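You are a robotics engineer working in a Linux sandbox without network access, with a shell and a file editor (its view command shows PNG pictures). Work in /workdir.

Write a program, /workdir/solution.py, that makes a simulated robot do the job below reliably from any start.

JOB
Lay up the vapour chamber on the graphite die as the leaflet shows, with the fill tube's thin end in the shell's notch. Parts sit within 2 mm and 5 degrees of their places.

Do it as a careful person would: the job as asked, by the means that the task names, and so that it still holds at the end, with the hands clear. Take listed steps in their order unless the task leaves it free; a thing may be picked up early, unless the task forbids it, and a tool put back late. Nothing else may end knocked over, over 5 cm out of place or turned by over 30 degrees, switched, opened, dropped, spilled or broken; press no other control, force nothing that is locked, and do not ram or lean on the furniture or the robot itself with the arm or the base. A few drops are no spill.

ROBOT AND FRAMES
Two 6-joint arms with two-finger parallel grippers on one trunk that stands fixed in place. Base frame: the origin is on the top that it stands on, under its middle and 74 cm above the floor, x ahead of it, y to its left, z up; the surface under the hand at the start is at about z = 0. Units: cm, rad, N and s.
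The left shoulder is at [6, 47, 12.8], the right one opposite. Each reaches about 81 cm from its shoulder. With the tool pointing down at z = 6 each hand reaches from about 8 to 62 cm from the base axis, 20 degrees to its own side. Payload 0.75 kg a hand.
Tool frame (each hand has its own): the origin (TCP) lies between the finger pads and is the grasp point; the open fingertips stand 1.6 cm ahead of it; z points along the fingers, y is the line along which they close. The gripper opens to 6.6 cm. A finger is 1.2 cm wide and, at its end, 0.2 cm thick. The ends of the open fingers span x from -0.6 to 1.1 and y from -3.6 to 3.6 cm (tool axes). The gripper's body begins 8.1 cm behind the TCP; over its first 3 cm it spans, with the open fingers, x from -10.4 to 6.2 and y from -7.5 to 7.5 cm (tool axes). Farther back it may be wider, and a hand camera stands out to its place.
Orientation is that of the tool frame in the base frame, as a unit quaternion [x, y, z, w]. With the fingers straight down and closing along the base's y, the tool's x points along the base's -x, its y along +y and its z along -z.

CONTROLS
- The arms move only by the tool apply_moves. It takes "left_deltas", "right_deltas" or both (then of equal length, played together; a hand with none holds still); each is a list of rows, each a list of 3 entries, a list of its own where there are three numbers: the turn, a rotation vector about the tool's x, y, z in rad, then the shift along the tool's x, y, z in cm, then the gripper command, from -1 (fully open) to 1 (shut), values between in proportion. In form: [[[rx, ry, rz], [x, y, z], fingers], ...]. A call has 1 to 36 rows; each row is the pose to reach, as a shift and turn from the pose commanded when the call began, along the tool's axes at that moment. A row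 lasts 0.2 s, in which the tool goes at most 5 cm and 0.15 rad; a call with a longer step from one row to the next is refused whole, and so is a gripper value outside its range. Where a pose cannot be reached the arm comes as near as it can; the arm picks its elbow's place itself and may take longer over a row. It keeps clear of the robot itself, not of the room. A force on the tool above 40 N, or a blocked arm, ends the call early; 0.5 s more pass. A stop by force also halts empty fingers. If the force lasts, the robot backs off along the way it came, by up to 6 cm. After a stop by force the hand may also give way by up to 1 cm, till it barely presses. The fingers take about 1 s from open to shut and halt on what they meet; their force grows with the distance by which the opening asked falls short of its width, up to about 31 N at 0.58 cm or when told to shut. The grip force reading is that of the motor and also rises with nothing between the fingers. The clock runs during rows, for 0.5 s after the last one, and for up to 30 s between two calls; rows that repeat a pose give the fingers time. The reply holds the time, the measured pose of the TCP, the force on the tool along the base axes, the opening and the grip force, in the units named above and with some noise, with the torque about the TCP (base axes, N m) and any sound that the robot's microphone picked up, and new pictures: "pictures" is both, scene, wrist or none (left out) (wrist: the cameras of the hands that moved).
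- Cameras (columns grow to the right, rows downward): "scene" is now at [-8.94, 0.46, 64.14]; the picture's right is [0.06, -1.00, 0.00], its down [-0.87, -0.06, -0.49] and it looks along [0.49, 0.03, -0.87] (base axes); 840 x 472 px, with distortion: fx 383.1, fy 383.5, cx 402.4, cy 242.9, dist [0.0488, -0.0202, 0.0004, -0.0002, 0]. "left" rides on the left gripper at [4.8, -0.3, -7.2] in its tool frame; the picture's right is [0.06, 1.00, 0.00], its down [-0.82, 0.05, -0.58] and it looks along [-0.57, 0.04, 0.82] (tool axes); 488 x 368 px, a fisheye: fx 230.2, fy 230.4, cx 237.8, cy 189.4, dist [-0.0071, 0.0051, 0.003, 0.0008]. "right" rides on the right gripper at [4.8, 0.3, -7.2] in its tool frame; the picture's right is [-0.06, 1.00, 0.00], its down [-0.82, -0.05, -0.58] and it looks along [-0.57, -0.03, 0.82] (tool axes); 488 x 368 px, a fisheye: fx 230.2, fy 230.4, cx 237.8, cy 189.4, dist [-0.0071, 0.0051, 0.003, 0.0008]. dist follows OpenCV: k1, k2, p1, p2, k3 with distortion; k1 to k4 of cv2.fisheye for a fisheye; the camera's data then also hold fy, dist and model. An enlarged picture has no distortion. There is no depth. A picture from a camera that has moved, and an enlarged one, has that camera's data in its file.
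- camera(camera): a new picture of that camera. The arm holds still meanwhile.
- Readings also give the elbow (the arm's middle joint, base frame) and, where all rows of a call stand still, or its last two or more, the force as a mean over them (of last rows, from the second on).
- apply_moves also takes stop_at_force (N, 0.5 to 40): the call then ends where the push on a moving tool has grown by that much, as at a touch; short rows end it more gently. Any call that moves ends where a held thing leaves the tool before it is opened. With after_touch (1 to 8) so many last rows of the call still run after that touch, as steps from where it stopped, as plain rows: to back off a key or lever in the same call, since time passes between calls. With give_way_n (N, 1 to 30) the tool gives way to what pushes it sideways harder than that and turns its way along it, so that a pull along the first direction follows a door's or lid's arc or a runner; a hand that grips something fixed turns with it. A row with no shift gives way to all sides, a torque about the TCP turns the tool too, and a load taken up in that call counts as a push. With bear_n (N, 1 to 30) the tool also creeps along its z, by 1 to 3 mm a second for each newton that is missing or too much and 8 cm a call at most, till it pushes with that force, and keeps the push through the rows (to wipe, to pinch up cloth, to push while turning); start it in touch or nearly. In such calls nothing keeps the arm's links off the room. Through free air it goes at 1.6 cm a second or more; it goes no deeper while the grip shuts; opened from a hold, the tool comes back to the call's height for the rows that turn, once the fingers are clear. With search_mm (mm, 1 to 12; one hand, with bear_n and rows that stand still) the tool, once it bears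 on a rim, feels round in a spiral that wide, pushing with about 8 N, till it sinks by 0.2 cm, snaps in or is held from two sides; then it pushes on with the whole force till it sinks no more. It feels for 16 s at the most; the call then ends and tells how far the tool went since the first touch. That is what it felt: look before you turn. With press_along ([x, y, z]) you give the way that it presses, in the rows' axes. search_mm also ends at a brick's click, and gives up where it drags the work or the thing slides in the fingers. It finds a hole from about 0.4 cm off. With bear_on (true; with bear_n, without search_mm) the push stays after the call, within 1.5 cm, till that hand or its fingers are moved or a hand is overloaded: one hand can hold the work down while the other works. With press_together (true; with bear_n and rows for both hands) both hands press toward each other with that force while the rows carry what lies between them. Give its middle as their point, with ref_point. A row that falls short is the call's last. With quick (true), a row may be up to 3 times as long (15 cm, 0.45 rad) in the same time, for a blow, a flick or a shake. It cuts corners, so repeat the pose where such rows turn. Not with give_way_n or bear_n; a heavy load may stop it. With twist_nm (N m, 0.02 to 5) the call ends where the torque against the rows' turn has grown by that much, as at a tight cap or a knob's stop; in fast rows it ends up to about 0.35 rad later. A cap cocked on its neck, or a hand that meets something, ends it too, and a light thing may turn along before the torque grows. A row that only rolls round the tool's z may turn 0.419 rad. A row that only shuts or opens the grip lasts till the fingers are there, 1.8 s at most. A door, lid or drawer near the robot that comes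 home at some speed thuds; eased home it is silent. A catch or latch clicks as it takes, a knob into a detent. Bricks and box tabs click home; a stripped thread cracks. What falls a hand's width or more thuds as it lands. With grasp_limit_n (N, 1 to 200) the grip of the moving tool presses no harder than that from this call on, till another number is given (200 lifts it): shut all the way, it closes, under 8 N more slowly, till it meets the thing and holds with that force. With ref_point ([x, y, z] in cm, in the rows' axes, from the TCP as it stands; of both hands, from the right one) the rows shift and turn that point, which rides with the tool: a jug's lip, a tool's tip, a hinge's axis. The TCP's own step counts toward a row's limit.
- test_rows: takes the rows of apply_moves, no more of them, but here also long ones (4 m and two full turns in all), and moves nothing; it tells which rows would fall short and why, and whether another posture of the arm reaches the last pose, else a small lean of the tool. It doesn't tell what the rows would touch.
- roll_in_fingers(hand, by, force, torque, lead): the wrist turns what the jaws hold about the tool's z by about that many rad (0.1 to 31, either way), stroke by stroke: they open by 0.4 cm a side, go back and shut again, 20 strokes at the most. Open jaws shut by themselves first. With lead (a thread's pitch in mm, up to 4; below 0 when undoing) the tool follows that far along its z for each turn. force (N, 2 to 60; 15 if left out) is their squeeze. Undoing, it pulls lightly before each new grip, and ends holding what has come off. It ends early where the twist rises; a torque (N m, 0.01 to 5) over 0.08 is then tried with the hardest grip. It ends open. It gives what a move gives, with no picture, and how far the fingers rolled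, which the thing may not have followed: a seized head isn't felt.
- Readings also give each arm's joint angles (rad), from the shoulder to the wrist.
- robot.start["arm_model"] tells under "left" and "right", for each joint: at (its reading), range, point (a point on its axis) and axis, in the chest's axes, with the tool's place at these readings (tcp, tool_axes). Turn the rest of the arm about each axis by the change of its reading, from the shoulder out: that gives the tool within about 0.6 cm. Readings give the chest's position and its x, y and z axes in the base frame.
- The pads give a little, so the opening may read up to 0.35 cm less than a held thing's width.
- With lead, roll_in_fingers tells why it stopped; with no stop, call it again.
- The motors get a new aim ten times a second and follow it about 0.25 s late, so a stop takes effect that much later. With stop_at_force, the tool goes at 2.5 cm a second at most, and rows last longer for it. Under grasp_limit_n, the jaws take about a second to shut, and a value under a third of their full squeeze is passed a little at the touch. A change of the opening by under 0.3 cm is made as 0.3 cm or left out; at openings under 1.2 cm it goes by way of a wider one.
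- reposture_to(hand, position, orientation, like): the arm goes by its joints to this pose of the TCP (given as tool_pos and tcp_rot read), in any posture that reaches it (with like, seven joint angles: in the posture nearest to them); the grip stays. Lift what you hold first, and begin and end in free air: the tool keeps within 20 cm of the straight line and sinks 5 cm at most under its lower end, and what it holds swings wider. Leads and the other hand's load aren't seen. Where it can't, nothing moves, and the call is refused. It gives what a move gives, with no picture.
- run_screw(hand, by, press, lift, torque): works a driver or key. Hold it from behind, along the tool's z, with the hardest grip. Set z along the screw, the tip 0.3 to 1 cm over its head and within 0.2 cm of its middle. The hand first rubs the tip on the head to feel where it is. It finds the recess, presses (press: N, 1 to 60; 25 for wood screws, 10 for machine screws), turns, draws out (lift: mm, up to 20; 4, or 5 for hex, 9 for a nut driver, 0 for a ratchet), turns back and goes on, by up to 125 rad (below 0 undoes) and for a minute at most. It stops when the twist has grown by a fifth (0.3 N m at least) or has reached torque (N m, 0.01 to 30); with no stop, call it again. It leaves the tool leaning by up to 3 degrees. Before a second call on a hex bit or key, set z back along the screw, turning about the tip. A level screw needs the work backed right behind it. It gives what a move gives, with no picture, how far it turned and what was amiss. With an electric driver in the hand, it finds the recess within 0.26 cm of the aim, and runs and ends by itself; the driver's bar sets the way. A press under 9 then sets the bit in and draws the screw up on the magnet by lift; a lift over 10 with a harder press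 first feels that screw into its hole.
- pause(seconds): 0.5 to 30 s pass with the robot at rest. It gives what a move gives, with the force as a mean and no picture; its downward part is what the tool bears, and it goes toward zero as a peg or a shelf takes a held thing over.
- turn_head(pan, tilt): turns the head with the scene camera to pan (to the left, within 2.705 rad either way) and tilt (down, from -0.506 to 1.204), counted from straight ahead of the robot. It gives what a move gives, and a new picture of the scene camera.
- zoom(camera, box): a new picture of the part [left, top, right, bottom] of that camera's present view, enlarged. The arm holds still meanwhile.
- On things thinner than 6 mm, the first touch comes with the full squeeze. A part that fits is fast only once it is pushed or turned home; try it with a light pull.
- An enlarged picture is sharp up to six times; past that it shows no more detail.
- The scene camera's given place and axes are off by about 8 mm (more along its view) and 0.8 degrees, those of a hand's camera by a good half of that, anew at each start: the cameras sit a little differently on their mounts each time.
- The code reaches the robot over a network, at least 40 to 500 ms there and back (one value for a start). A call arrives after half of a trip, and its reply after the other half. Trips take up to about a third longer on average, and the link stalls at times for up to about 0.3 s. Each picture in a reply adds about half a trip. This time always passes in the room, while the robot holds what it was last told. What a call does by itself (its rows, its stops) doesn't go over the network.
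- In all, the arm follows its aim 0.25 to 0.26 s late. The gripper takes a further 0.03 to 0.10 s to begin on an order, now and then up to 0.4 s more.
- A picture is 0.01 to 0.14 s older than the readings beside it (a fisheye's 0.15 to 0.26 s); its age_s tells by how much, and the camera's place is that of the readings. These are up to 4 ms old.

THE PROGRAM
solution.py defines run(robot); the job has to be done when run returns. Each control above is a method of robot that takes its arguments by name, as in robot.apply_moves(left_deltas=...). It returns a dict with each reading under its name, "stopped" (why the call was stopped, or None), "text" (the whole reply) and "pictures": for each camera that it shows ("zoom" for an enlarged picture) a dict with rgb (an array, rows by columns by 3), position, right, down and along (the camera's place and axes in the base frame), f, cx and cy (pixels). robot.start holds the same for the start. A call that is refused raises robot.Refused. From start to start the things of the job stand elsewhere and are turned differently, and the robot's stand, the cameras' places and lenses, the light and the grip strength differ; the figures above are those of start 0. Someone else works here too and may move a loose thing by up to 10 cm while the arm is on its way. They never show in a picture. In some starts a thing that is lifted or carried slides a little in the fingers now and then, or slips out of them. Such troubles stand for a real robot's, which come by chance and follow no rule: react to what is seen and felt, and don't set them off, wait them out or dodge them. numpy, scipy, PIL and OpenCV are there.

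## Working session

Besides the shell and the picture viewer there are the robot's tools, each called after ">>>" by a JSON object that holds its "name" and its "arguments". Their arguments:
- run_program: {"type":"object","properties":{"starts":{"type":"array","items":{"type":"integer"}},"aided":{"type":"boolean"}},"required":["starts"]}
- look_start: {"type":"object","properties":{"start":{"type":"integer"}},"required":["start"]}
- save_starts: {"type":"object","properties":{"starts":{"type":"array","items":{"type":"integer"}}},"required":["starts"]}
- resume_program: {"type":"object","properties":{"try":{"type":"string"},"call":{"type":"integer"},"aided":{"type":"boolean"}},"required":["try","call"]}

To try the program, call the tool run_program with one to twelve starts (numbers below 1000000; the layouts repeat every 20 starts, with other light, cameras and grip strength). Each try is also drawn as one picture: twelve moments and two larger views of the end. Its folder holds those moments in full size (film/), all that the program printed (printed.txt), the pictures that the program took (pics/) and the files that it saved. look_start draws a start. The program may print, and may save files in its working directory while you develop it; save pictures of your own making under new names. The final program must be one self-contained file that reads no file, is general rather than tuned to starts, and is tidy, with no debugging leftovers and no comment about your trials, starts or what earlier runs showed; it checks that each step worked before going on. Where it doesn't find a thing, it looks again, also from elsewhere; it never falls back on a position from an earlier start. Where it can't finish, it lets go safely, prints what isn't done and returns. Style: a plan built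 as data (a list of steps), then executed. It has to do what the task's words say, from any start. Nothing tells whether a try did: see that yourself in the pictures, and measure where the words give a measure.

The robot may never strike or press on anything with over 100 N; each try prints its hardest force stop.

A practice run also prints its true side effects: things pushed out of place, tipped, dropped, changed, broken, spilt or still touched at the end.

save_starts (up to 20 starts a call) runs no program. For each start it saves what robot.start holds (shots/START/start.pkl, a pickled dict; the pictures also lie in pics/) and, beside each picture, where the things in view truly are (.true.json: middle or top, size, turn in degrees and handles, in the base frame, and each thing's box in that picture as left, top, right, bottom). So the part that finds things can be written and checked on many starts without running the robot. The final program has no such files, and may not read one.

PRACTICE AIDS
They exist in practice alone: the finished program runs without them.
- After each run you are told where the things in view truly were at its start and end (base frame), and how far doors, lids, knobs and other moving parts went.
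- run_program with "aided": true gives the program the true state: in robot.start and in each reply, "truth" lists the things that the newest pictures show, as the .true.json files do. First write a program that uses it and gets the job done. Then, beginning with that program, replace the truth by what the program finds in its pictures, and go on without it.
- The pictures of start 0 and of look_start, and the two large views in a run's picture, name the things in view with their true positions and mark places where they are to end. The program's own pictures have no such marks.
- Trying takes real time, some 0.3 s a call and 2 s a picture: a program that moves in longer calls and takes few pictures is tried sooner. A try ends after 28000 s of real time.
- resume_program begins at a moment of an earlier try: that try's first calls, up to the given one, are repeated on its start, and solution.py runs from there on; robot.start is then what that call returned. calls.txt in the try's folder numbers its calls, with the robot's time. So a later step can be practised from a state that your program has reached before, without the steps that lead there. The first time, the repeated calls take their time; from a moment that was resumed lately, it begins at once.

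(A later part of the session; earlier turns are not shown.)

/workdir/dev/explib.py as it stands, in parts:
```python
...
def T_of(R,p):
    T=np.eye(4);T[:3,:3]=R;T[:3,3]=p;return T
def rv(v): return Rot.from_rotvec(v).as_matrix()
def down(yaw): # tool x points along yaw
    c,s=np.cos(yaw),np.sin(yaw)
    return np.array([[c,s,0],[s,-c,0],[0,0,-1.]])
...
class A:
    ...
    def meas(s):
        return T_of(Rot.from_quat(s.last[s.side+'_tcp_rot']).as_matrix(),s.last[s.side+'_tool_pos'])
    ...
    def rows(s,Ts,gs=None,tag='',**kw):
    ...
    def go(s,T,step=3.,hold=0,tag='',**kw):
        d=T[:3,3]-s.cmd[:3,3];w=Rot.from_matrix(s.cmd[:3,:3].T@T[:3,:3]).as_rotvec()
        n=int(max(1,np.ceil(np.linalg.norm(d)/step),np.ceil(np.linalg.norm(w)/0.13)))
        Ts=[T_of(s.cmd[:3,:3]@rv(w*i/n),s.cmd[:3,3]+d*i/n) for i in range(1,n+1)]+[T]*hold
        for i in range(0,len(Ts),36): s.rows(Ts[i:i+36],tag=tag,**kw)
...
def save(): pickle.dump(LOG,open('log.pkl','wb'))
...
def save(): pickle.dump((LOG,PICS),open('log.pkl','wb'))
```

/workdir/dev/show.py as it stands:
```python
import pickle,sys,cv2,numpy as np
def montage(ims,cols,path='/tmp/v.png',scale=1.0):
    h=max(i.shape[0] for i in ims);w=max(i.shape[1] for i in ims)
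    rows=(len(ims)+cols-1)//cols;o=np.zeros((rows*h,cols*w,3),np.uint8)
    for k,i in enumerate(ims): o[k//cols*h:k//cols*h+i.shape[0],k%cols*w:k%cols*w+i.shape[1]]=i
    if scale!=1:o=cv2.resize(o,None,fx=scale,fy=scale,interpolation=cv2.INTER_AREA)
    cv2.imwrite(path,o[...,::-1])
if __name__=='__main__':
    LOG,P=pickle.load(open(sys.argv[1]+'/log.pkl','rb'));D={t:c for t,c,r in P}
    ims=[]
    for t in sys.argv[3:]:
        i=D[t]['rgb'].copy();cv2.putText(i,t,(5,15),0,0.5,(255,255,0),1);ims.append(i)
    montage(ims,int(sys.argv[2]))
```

View /tmp/v1.png

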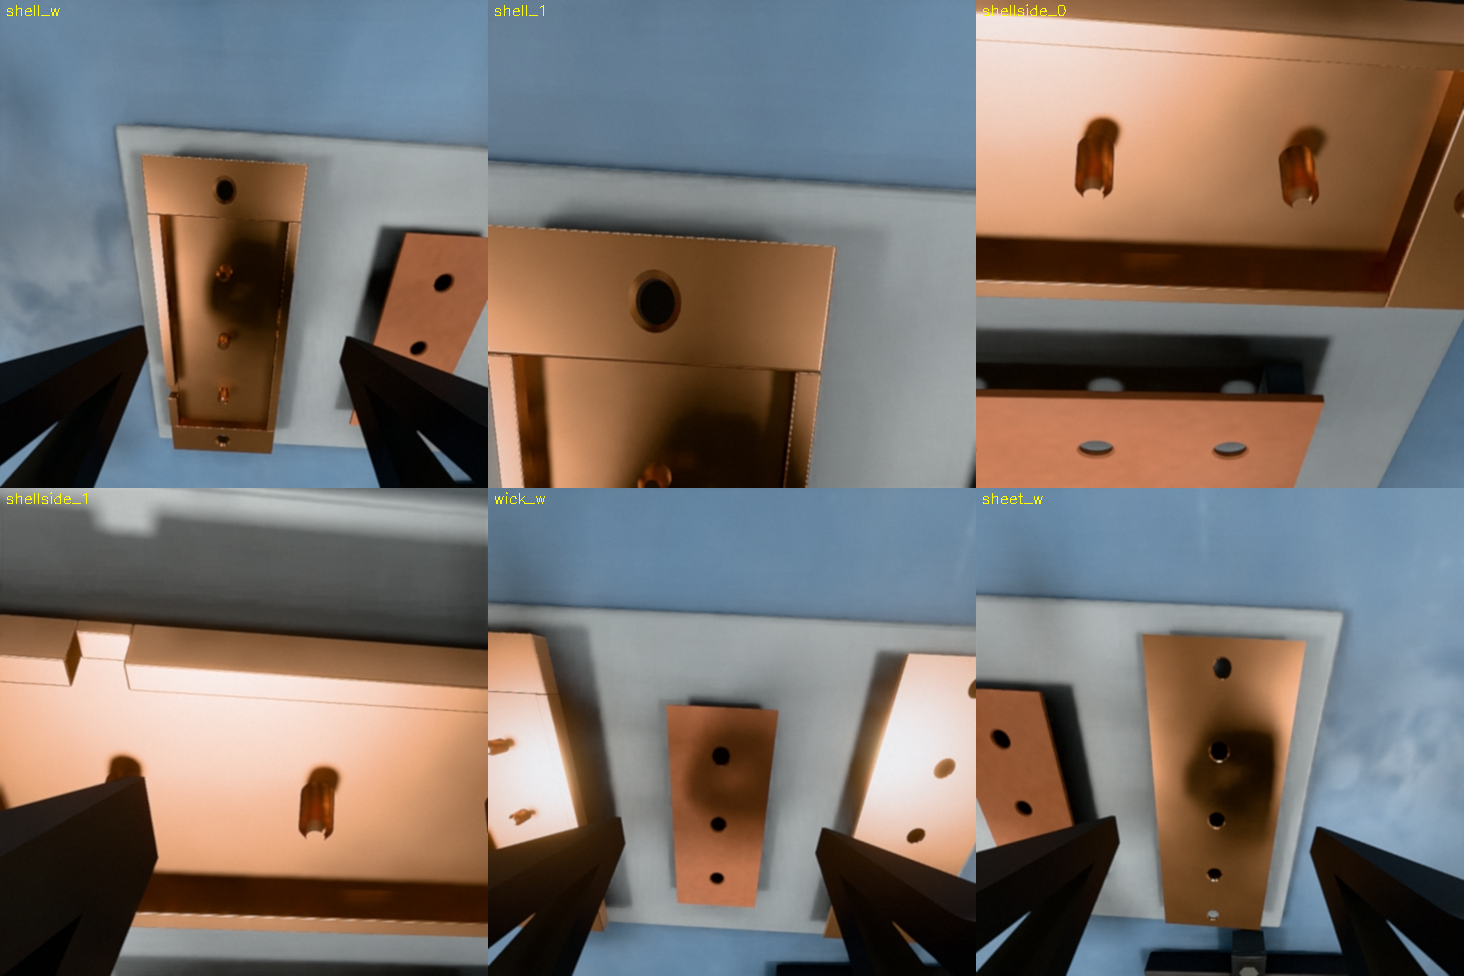

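View /tmp/v2.png

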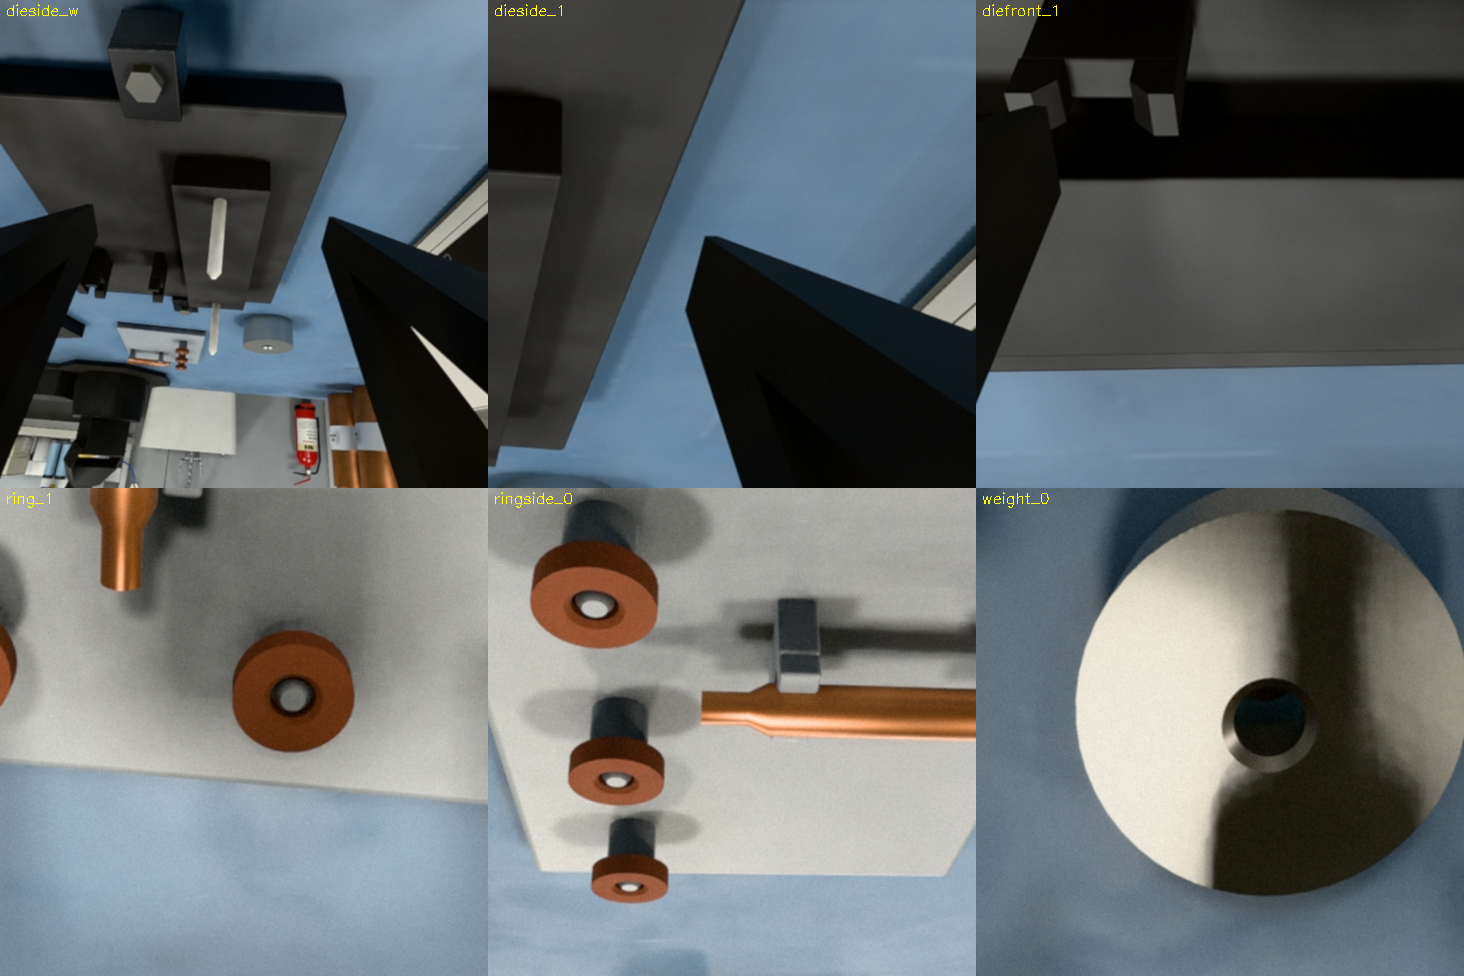

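```bash
cd /workdir/dev && cat >> explib.py <<'EOF'
J6=[0,1,3,4,5,6]
class Kin:
    def __init__(s,start,side):
        m=start['arm_model'][side];s.at=np.array(m['at'])[J6];s.pt=np.array(m['point'])[J6]+[0,0,12.8];s.ax=np.array(m['axis'])[J6]
        s.ax/=np.linalg.norm(s.ax,axis=1)[:,None];s.rng=np.array(m['range'])[J6]
        s.T0=T_of(Rot.from_matrix(np.array(m['tool_axes']).T).as_matrix(),np.array(m['tcp'])+[0,0,12.8])
    def fk(s,q,jac=False):
        T=np.eye(4);ax=[];pt=[]
        for i in range(6):
            ax.append(T[:3,:3]@s.ax[i]);pt.append(T[:3,:3]@s.pt[i]+T[:3,3])
            R=rv(s.ax[i]*(q[i]-s.at[i]));T=T@T_of(R,s.pt[i]-R@s.pt[i])
        T=T@s.T0
        if not jac:return T
        ax=np.array(ax);return T,np.vstack([np.cross(ax,T[:3,3]-np.array(pt)).T,ax.T])
    def ik(s,T,q):
        q=np.array(q,float)
        for _ in range(30):
            M,J=s.fk(q,True);e=np.r_[T[:3,3]-M[:3,3],Rot.from_matrix(T[:3,:3]@M[:3,:3].T).as_rotvec()]
            d=np.linalg.solve(J,e);q+=d*min(1,0.3/max(1e-9,abs(d).max()))
            if abs(d).max()<1e-7:break
        return q
EOF
cat > a1.py <<'EOF'
from explib import *
st=pickle.load(open('../shots/0/start.pkl','rb'))
K={s:Kin(st,s) for s in('left','right')}
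LOG,P=pickle.load(open('../runs/004_start0/log.pkl','rb'))
for l in LOG:
    k=K[l['side']];q=l['q'][J6];M=k.fk(q);qc=k.ik(l['cmd'],q)
    print(l['side'][0],l['cmd'][:3,3],M[:3,3]-l['meas'][:3,3],np.degrees(Rot.from_matrix(M[:3,:3]@l['meas'][:3,:3].T).as_rotvec()).round(1),'lag',((q-qc)*1000).round(0))
EOF
python3 a1.py
```

```text
r [ 22. -36.  28.] [ 0.025 -0.025 -0.018] [-0.   0.1 -0.1] lag [ 2. 11. -8. -0.  3. -4.]
l [24. 36. 28.] [-0.038  0.034 -0.032] [ 0.1 -0.   0.1] lag [  2.  13. -17.  -3.  13.  -3.]
l [24. 36. 28.] [ 0.023 -0.018 -0.011] [ 0.   0.1 -0.1] lag [  2.  13. -16.  -3.  14.  -7.]
l [ 4. 24. 14.] [-0.007 -0.018 -0.025] [-0.1  0.  -0.1] lag [ -6. -15.  -1.   2.  16.   1.]
l [ 4. 24.  6.] [ 0.011  0.003 -0.018] [ 0.  0. -0.] lag [ -4. -21.   2.   2.  18.  -4.]
l [ 4. 24. 14.] [ 0.001  0.016 -0.01 ] [0.1 0.  0. ] lag [-1. -3. 16.  2. 11. -4.]
l [12.4 23.5 14. ] [-0.008 -0.025  0.029] [-0.   0.   0.1] lag [  4. -13.  13.   2.  16.  -1.]
l [12.4 23.5  6. ] [-0.028  0.013 -0.022] [0.  0.  0.1] lag [  2. -18.  -0.   2.  18.  -6.]
l [12.4 23.5 14. ] [ 0.012 -0.05   0.013] [-0.   0.   0.1] lag [ -3.  -1.  13.   2.  11. -10.]
l [20.9 23.  14. ] [ 0.006 -0.037  0.03 ] [0.  0.1 0.1] lag [ -4. -12.  14.   3.  17.  -9.]
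l [20.9 23.   6. ] [-0.004 -0.005  0.034] [-0.   0.1 -0.1] lag [ -3. -15.  -4.   3.  20. -13.]
l [20.9 23.  14. ] [-0.033  0.01  -0.016] [0.  0.1 0.1] lag [ -4.   9.  13.   3.   8. -11.]
l [ 0. 25. 14.] [-0.022  0.004  0.006] [ 0.  0. -0.] lag [  5. -16.  17.   2.  12. -11.]
l [ 0. 25.  6.] [ 0.002 -0.006  0.02 ] [ 0.   0.1 -0. ] lag [  6. -22.   2.   3.  20.  -9.]
l [ 0. 25. 14.] [ 0.057  0.012 -0.026] [ 0.1 -0.2  0. ] lag [ 5. -3. 17. -4. 14. -1.]
l [25.  8. 14.] [-0.015 -0.009 -0.063] [ 0.1 -0.  -0.1] lag [ 4. -5. 21.  0.  6.  4.]
l [25.  8.  9.] [-0.039  0.011 -0.031] [ 0.  -0.  -0.1] lag [ 4. -6.  1.  2. 13. -0.]
l [25.  8. 14.] [-0.072 -0.007 -0.004] [ 0.   0.1 -0. ] lag [ 4. 21. 14.  2.  8.  0.]
l [25. 13. 14.] [-0.027 -0.005 -0.015] [ 0.   0.1 -0.1] lag [  5.  14. -14. -20.  26.  10.]
l [25. 13.  8.] [-0.025 -0.039  0.045] [-0.1 -0.  -0. ] lag [  5.  -8.  -6. -16.  19.  15.]
l [25. 13. 14.] [ 0.022 -0.026  0.013] [-0. -0.  0.] lag [ 1. 12. 12. -3. 12. -4.]
l [20.  4. 14.] [ 0.01   0.005 -0.027] [-0.  -0.  -0.1] lag [ -2.  -4.  17.   1.   7. -15.]
l [20.  4.  8.] [0.012 0.001 0.053] [-0.  0. -0.] lag [ -2.  -8.   0.   6.  12. -13.]
l [20.  4. 20.] [-0.005 -0.008  0.011] [-0.   0.   0.1] lag [-2. 17. 19.  2.  7. -1.]
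l [24. 36. 28.] [-0.014 -0.013 -0.041] [ 0.1 -0.   0. ] lag [ -0.  16. -12.  -2.  14.  -3.]
r [ 22. -36.  28.] [-0.002  0.013 -0.014] [-0.1  0.1  0.1] lag [-3.  6. -1. -0.  6. -8.]
r [ 18.5 -23.5  14. ] [ 0.006  0.017 -0.027] [-0.  -0.1  0. ] lag [ -9.  -6.  -2.  -1.  11. -15.]
r [ 18.5 -23.5   6. ] [-0.006 -0.046 -0.047] [-0.1  0.1  0. ] lag [ -7.  -8.   0.  -1.  12. -10.]
r [ 18.5 -23.5  14. ] [ 0.024 -0.001 -0.017] [-0.1  0.  -0.1] lag [-5.  7. 16. -1.  6. -8.]
r [ 18. -30.  14.] [ 0.011  0.036 -0.005] [-0.1  0.1 -0. ] lag [  5.   5.  -9. -13.   7.  11.]
r [ 18. -30.   6.] [ 0.001 -0.003  0.019] [ 0.  -0.  -0.1] lag [ -9.  -4.  -6. -10.  20.  -1.]
r [ 18. -30.  14.] [0.021 0.018 0.006] [0.  0.1 0. ] lag [-11.   8.  10.   1.  11. -13.]
r [ 30.2 -12.5  14. ] [0.02  0.021 0.016] [-0. -0.  0.] lag [ -3.   1.  18.   1.   3. -14.]
r [ 30.2 -12.5   7. ] [ 0.034 -0.031 -0.053] [ 0.  -0.1  0.1] lag [ -3.   3.  -4.   2.   8. -14.]
r [ 30.2 -12.5  14. ] [0.01  0.036 0.006] [ 0.  -0.1 -0.1] lag [ -3.  29.  11.   2.   1. -12.]
r [  5.6 -15.   14. ] [0.005 0.009 0.052] [ 0.   0.1 -0.1] lag [-3.  7.  0. -3. 15.  8.]
r [  5.6 -15.    7. ] [-0.005  0.049  0.033] [ 0.1  0.1 -0. ] lag [-1. -8.  4. -8. 12. 10.]
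r [ 10. -20.  20.] [-0.011  0.005  0.017] [-0. -0.  0.] lag [ 6.  3. 19. -7.  7.  2.]
```

```bash
cd /workdir/dev && cat > e3.py <<'EOF'
def run(robot):
    L=A(robot,'left');K=Kin(robot.start,'left')
    L.go(T_of(down(np.pi/2),[27,5.5,22]))
    L.go(T_of(down(np.pi/2),[27,5.5,12]))
    q0=K.ik(L.cmd,L.q()[J6])
    for j in range(6):
        seq=list(range(0,26,1))+list(range(24,-26,-2))+list(range(-24,2,4)) if j<3 else list(range(0,40,2))+list(range(40,-42,-4))+list(range(-40,2,8))
        for d in seq:
            q=q0.copy();q[j]+=d*1e-3
            L.rows([K.fk(q)],tag=('ramp',j,d))
    rng=np.random.default_rng(0)
    for trial in range(24):
        q1=q0+rng.uniform(-1,1,6)*0.01
        kind=trial%3
        amp=np.array([12,20,20,25,25,25])*1e-3
        if kind==0: a=[(-1)**k*(1-k/32) for k in range(32)]
        elif kind==1: a=[(-1)**(k//2)*(1-(k//2)/16) for k in range(32)]
        else: a=[(-1)**k*1.6*(1-k/32) for k in range(32)]
        L.rows([K.fk(q1+amp*x) for x in a]+[K.fk(q1)],tag=('dither',kind,q1))
        L.last=robot.pause(seconds=2);LOG.append(dict(tag=('after',kind,q1),meas=L.meas(),q=L.q(),cmd=L.cmd))
    save()
EOF
cat explib.py e3.py > ../solution.py
```

```text
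(no output)
```

>>> {"name": "run_program", "arguments": {"starts": [0]}}

```text
start 0: the program crashed; ended at 283 s after 322 calls; force stops 0; side effects: none; picture: runs/005_start0/film.png
truly, at the start (base frame, cm): milled shell middle [4.0, 25.1, 2.3], turned -94.0 degrees; holed wick middle [12.4, 24.5, 1.9], turned -94.0 degrees; sintered ring middle [21.2, -19.0, 2.0], turned -95.0 degrees; sintered ring middle [20.8, -23.5, 2.0], turned -95.0 degrees; sintered ring middle [20.3, -27.9, 2.0], turned -95.0 degrees; fill tube middle [16.3, -25.3, 2.2], turned -95.0 degrees; closing sheet middle [20.9, 23.9, 1.9], turned -94.0 degrees; pressure block middle [5.6, -12.6, 1.5], turned 106.0 degrees; ring weight middle [30.2, -12.5, 1.3], turned -46.0 degrees; lay-up leaflet middle [46.6, 16.0, 13.3], turned -91.0 degrees; pegged board middle [18.2, -23.2, 1.1], turned -95.0 degrees; ribbed board middle [12.4, 24.5, 0.9], turned -94.0 degrees; mesh roll middle [53.0, -42.0, 8.0], turned -80.0 degrees; mesh roll middle [51.5, -51.5, 8.0], turned -105.0 degrees
truly, at the end (base frame, cm): milled shell middle [4.0, 25.1, 2.3], turned -94.0 degrees; holed wick middle [12.4, 24.5, 1.9], turned -94.0 degrees; sintered ring middle [21.2, -19.0, 2.0], turned -95.0 degrees; sintered ring middle [20.8, -23.5, 2.0], turned -95.0 degrees; sintered ring middle [20.3, -27.9, 2.0], turned -95.0 degrees; fill tube middle [16.3, -25.3, 2.2], turned -95.0 degrees; closing sheet middle [20.9, 23.9, 1.9], turned -94.0 degrees; pressure block middle [5.6, -12.6, 1.5], turned 106.0 degrees; ring weight middle [30.2, -12.5, 1.3], turned -46.0 degrees; lay-up leaflet middle [46.6, 16.0, 13.3], turned -91.0 degrees; ribbed board middle [12.4, 24.5, 0.9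], turned -94.0 degrees; pegged board middle [18.2, -23.2, 1.1], turned -95.0 degrees; mesh roll middle [53.0, -42.0, 8.0], turned -80.0 degrees; mesh roll middle [51.5, -51.5, 8.0], turned -105.0 degrees
Traceback (most recent call last):
  File "solution.py", line 93, in run
    L.rows([K.fk(q1+amp*x) for x in a]+[K.fk(q1)],tag=('dither',kind,q1))
    ~~~~~~^^^^^^^^^^^^^^^^^^^^^^^^^^^^^^^^^^^^^^^^^^^^^^^^^^^^^^^^^^^^^^^
  File "solution.py", line 24, in rows
    s.last=s.r.apply_moves(**{s.side+'_deltas':rows},**kw); s.cmd=Ts[-1].copy()
           ~~~~~~~~~~~~~~~^^^^^^^^^^^^^^^^^^^^^^^^^^^^^^^^
Refused: row 2 steps farther than a row can; nothing moved
```

```bash
cd /workdir/dev && sed -i 's/amp=np.array(\[12,20,20,25,25,25\])\*1e-3/amp=np.array([12,20,-20,20,20,20])*1e-3/; s/1.6\*(1-k/1.5*(1-k/; s/^def run(robot):/def main(robot):/' e3.py && cat >> explib.py <<'EOF'
def run(robot):
    try: main(robot)
    finally: save()
EOF
cat explib.py e3.py > ../solution.py
```

```text
(no output)
```

>>> {"name": "run_program", "arguments": {"starts": [0]}}

```text
start 0: the program ran to its end; ended at 499 s after 365 calls; force stops 0; side effects: none; picture: runs/006_start0/film.png
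truly, at the start (base frame, cm): milled shell middle [4.0, 25.1, 2.3], turned -94.0 degrees; holed wick middle [12.4, 24.5, 1.9], turned -94.0 degrees; sintered ring middle [21.2, -19.0, 2.0], turned -95.0 degrees; sintered ring middle [20.8, -23.5, 2.0], turned -95.0 degrees; sintered ring middle [20.3, -27.9, 2.0], turned -95.0 degrees; fill tube middle [16.3, -25.3, 2.2], turned -95.0 degrees; closing sheet middle [20.9, 23.9, 1.9], turned -94.0 degrees; pressure block middle [5.6, -12.6, 1.5], turned 106.0 degrees; ring weight middle [30.2, -12.5, 1.3], turned -46.0 degrees; lay-up leaflet middle [46.6, 16.0, 13.3], turned -91.0 degrees; pegged board middle [18.2, -23.2, 1.1], turned -95.0 degrees; ribbed board middle [12.4, 24.5, 0.9], turned -94.0 degrees; mesh roll middle [53.0, -42.0, 8.0], turned -80.0 degrees; mesh roll middle [51.5, -51.5, 8.0], turned -105.0 degrees
truly, at the end (base frame, cm): milled shell middle [4.0, 25.1, 2.3], turned -94.0 degrees; holed wick middle [12.4, 24.5, 1.9], turned -94.0 degrees; sintered ring middle [21.2, -19.0, 2.0], turned -95.0 degrees; sintered ring middle [20.8, -23.5, 2.0], turned -95.0 degrees; sintered ring middle [20.3, -27.9, 2.0], turned -95.0 degrees; fill tube middle [16.3, -25.3, 2.2], turned -95.0 degrees; closing sheet middle [20.9, 23.9, 1.9], turned -94.0 degrees; pressure block middle [5.6, -12.6, 1.5], turned 106.0 degrees; ring weight middle [30.2, -12.5, 1.3], turned -46.0 degrees; lay-up leaflet middle [46.6, 16.0, 13.3], turned -91.0 degrees; ribbed board middle [12.4, 24.5, 0.9], turned -94.0 degrees; pegged board middle [18.2, -23.2, 1.1], turned -95.0 degrees; mesh roll middle [53.0, -42.0, 8.0], turned -80.0 degrees; mesh roll middle [51.5, -51.5, 8.0], turned -105.0 degrees
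```

```bash
cd /workdir/dev && cat > a2.py <<'EOF'
from explib import *
import sys
try:
    import matplotlib;print('mpl')
except Exception as e: print(e)
st=pickle.load(open('../shots/0/start.pkl','rb'));K=Kin(st,'left')
LOG,P=pickle.load(open(sys.argv[1]+'/log.pkl','rb'))
def qfine(l):
    q=l['q'][J6];M,J=K.fk(q,True)
    e=np.r_[l['meas'][:3,3]-M[:3,3],Rot.from_matrix(l['meas'][:3,:3]@M[:3,:3].T).as_rotvec()]
    W=np.r_[[1/0.01]*3,[1/0.0006]*3]
    return q+np.linalg.lstsq(np.vstack([J*W[:,None],np.eye(6)/0.0006]),np.r_[e*W,np.zeros(6)],rcond=None)[0]
q0=K.ik(LOG[1]['cmd'],LOG[1]['q'][J6]) 
q0=K.ik([l for l in LOG if l['tag']==''][-1]['cmd'],q0)
for j in range(6):
    print('joint',j,' '.join('%d:%.1f'%(l['tag'][2],(qfine(l)[j]-q0[j])*1000) for l in LOG if l['tag'] and l['tag'][:2]==('ramp',j)))
for kind in range(3):
  for w in ('dither','after'):
    E=np.array([np.r_[(qfine(l)-l['tag'][2])*1000,(l['meas'][:3,3]-l['cmd'][:3,3])*10] for l in LOG if l['tag'] and l['tag'][:2]==(w,kind)])
    print(w,kind,'mean',E.mean(0).round(1),'std',E.std(0).round(2))
EOF
python3 a2.py $(ls -d ../runs/* | tail -1)
```

```text
No module named 'matplotlib'
joint 0 0:-2.1 1:-2.1 2:-0.6 3:-0.5 4:1.3 5:1.7 6:3.2 7:3.3 8:5.0 9:5.5 10:5.5 11:7.7 12:7.6 13:8.8 14:9.0 15:10.9 16:11.2 17:12.7 18:14.0 19:14.1 20:16.7 21:16.5 22:18.5 23:18.7 24:18.9 25:21.0 24:21.1 22:21.1 20:21.3 18:21.4 16:21.3 14:19.8 12:19.0 10:15.3 8:13.1 6:12.0 4:8.9 2:8.2 0:6.9 -2:5.4 -4:3.9 -6:2.7 -8:-1.8 -10:-5.6 -12:-5.6 -14:-8.8 -16:-9.5 -18:-11.5 -20:-13.0 -22:-13.9 -24:-18.1 -24:-18.1 -20:-17.8 -16:-17.8 -12:-14.6 -8:-11.0 -4:-6.0 0:-4.4
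joint 1 0:5.6 1:5.6 2:5.7 3:5.8 4:6.2 5:7.4 6:7.7 7:7.9 8:8.1 9:8.4 10:8.7 11:8.8 12:8.9 13:8.8 14:9.0 15:13.4 16:15.0 17:18.4 18:18.5 19:18.7 20:18.6 21:18.6 22:20.2 23:20.4 24:22.4 25:24.2 24:24.3 22:25.1 20:25.3 18:25.4 16:25.4 14:25.4 12:25.0 10:25.0 8:25.1 6:24.6 4:24.4 2:24.1 0:24.2 -2:22.2 -4:19.5 -6:19.3 -8:12.6 -10:10.5 -12:10.5 -14:10.3 -16:10.1 -18:5.3 -20:4.0 -22:4.2 -24:-0.6 -24:-1.2 -20:-1.9 -16:-1.9 -12:-1.7 -8:-1.4 -4:-1.5 0:0.3
joint 2 0:6.2 1:6.5 2:6.6 3:7.7 4:8.1 5:7.9 6:8.6 7:8.7 8:13.4 9:14.9 10:15.8 11:14.6 12:14.7 13:15.3 14:15.6 15:15.6 16:21.4 17:21.3 18:21.5 19:22.0 20:22.1 21:22.3 22:22.3 23:22.0 24:22.1 25:22.8 24:22.9 22:22.9 20:23.2 18:23.1 16:23.3 14:23.0 12:20.3 10:20.2 8:19.5 6:10.1 4:10.1 2:9.9 0:8.9 -2:7.1 -4:0.8 -6:-0.7 -8:-0.8 -10:-1.2 -12:-4.4 -14:-9.7 -16:-12.5 -18:-12.6 -20:-13.2 -22:-13.0 -24:-14.8 -24:-15.7 -20:-16.3 -16:-16.6 -12:-14.9 -8:-12.6 -4:-10.7 0:-3.8
joint 3 0:2.4 2:5.5 4:7.3 6:7.3 8:7.3 10:11.0 12:10.7 14:10.8 16:17.9 18:17.9 20:17.9 22:22.0 24:22.0 26:23.0 28:30.8 30:30.8 32:31.3 34:31.3 36:35.0 38:35.0 40:42.8 36:42.8 32:37.2 28:37.8 24:30.0 20:30.0 16:21.1 12:21.1 8:12.4 4:12.4 0:3.4 -4:3.4 -8:-3.2 -12:-3.3 -16:-10.1 -20:-12.0 -24:-12.0 -28:-20.2 -32:-20.8 -36:-29.1 -40:-28.8 -40:-28.5 -32:-28.5 -24:-24.4 -16:-16.8 -8:-8.6 0:0.0
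joint 4 0:11.8 2:10.5 4:14.6 6:15.7 8:15.6 10:14.6 12:16.7 14:17.3 16:17.5 18:17.1 20:27.9 22:29.0 24:29.0 26:34.6 28:34.7 30:34.7 32:40.2 34:40.3 36:40.3 38:45.9 40:46.9 36:46.9 32:45.2 28:35.1 24:34.1 20:30.0 16:28.2 12:28.2 8:17.1 4:17.1 0:17.1 -4:2.3 -8:2.0 -12:1.9 -16:1.8 -20:-8.8 -24:-8.7 -28:-8.9 -32:-19.7 -36:-20.7 -40:-21.4 -40:-21.6 -32:-23.5 -24:-22.7 -16:-7.1 -8:-5.1 0:4.8
joint 5 0:-15.2 2:-15.2 4:-11.0 6:-11.0 8:-11.0 10:-11.0 12:-6.4 14:-6.4 16:-6.4 18:-2.4 20:-0.1 22:2.0 24:2.0 26:2.0 28:8.0 30:8.1 32:8.1 34:8.1 36:15.6 38:16.8 40:16.8 36:16.8 32:16.8 28:16.7 24:10.3 20:10.3 16:2.4 12:2.4 8:-3.7 4:-3.7 0:-9.2 -4:-14.5 -8:-18.8 -12:-20.9 -16:-25.5 -20:-32.1 -24:-32.1 -28:-39.7 -32:-43.9 -36:-51.5 -40:-51.5 -40:-51.5 -32:-51.5 -24:-47.9 -16:-34.3 -8:-29.9 0:-17.9
dither 0 mean [ -1.5  16.5   2.3   4.9  11.7 -16.1  -1.7   2.7  -8.3] std [0.61 2.22 1.36 1.29 1.89 0.65 0.42 0.54 1.07]
after 0 mean [ -1.5  16.2   2.1   4.8  11.8 -16.1  -1.6   2.6  -8.1] std [0.61 2.11 0.78 1.3  1.9  0.66 0.37 0.5  1.02]
dither 1 mean [ -1.8  15.2   3.4   5.   12.9 -17.1  -1.8   3.2  -8. ] std [0.54 1.13 1.71 1.58 3.13 1.54 0.51 0.74 0.58]
after 1 mean [ -1.9  15.2   2.6   5.2  13.1 -17.1  -1.7   3.1  -7.7] std [0.46 1.05 1.67 1.72 3.27 1.59 0.49 0.58 0.53]
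dither 2 mean [ -1.3  17.3   2.2   4.7  12.2 -16.6  -1.8   2.8  -8.6] std [0.58 0.78 1.26 0.7  2.   1.16 0.35 0.41 0.49]
after 2 mean [ -1.4  16.9   2.1   4.9  12.2 -16.8  -1.7   2.8  -8.4] std [0.62 0.83 1.02 0.74 2.11 1.52 0.33 0.36 0.41]
```

```bash
cd /workdir/dev && cat > a3.py <<'EOF'
from explib import *
import json
c=json.load(open('../runs/002_start0/pics/009_zoom.json'))
Rc=np.array([c['right'],c['down'],c['along']]).T;p=np.array(c['position'])
def ray(u): return Rc@np.array([(u[0]-c['cx'])/c['f'],(u[1]-c['cy'])/c['f'],1])
def at(u,z): d=ray(u);return p+d*(z-p[2])/d[2]
def height(top,bot,z0):
    B=at(bot,z0);d=ray(top);t=(B-p)[:2]@d[:2]/(d[:2]@d[:2]);return (p+t*d)[2]
h=height((632,394),(629,409),0);print('base',h,height((169,365),(174,381),0))
h=1.4
h2=height((580,191),(577,208),h);print('ped',h2,height((252,172),(254,189),h))
h2=2.8
print('pin',height((270,84),(277,131),h2),height((564,101),(561,148),h2))
a,b=at((277,131),h2),at((561,148),h2);o=(a+b)/2;o[2]=0;x=(b-a)/np.linalg.norm(b-a);y=np.cross([0,0,1],x);print(o,np.degrees(np.arctan2(x[1],x[0])),np.linalg.norm(b-a))
def loc(u,z): P=at(u,z)-o;return np.array([P@x,P@y,z])
for n,us,z in [('base',[(218,56),(640,79),(632,394),(169,365)],h),('ped',[(262,87),(583,104),(580,191),(252,172)],h2),('forkfoot',[(454,250),(506,252),(446,367),(499,368)],h),
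 ('prong',[(454,207),(462,219),(499,209),(508,221),(447,297),(455,310),(493,299),(502,312)],4.0),('stop',[(446,328),(501,331),(445,342),(500,344)],3.6),('clamp',[(143,172),(205,175),(201,223),(137,219),(629,200),(690,203),(691,252),(628,249)],1.8),('bolt',[(161,190),(668,221)],2.3)]:
    print(n,[loc(u,z).round(2).tolist() for u in us])
print('stop h',height((500,344),(499,368),h),'fork',height((508,221),(506,252),h),'clamp',height((691,252),(686,273),0))
EOF
python3 a3.py; python3 show.py ../runs/004_start0 3 die_w diefront_w diefront_0 dieside_0 dieside_2 ring_w
```

```text
base 1.5406030604805352 1.5496987201433754
ped 2.838214028038877 2.7723474786402846
pin 6.321575444549069 6.386239109695168
[24.714  4.956  0.   ] -90.19223737367845 10.956620582635846
base [[-8.51, 4.05, 1.4], [8.51, 4.13, 1.4], [8.56, -9.28, 1.4], [-8.47, -9.3, 1.4]]
ped [[-6.3, 1.92, 2.8], [6.24, 2.01, 2.8], [6.28, -1.8, 2.8], [-6.21, -1.84, 2.8]]
forkfoot [[1.64, -3.93, 1.4], [3.62, -3.88, 1.4], [1.7, -8.69, 1.4], [3.65, -8.6, 1.4]]
prong [[1.63, -3.41, 4.0], [1.96, -3.88, 4.0], [3.3, -3.38, 4.0], [3.66, -3.85, 4.0], [1.65, -7.04, 4.0], [1.98, -7.53, 4.0], [3.31, -7.0, 4.0], [3.66, -7.49, 4.0]]
stop [[1.69, -8.07, 3.6], [3.67, -8.05, 3.6], [1.7, -8.61, 3.6], [3.66, -8.56, 3.6]]
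clamp [[-10.59, -1.61, 1.8], [-8.18, -1.58, 1.8], [-8.04, -3.64, 1.8], [-10.5, -3.64, 1.8], [8.2, -1.55, 1.8], [10.54, -1.51, 1.8], [10.6, -3.59, 1.8], [8.22, -3.63, 1.8]]
bolt [[-9.66, -2.59, 2.3], [9.67, -2.59, 2.3]]
stop h 3.690282229120342 fork 4.055297966556928 clamp 1.889236972210817
```

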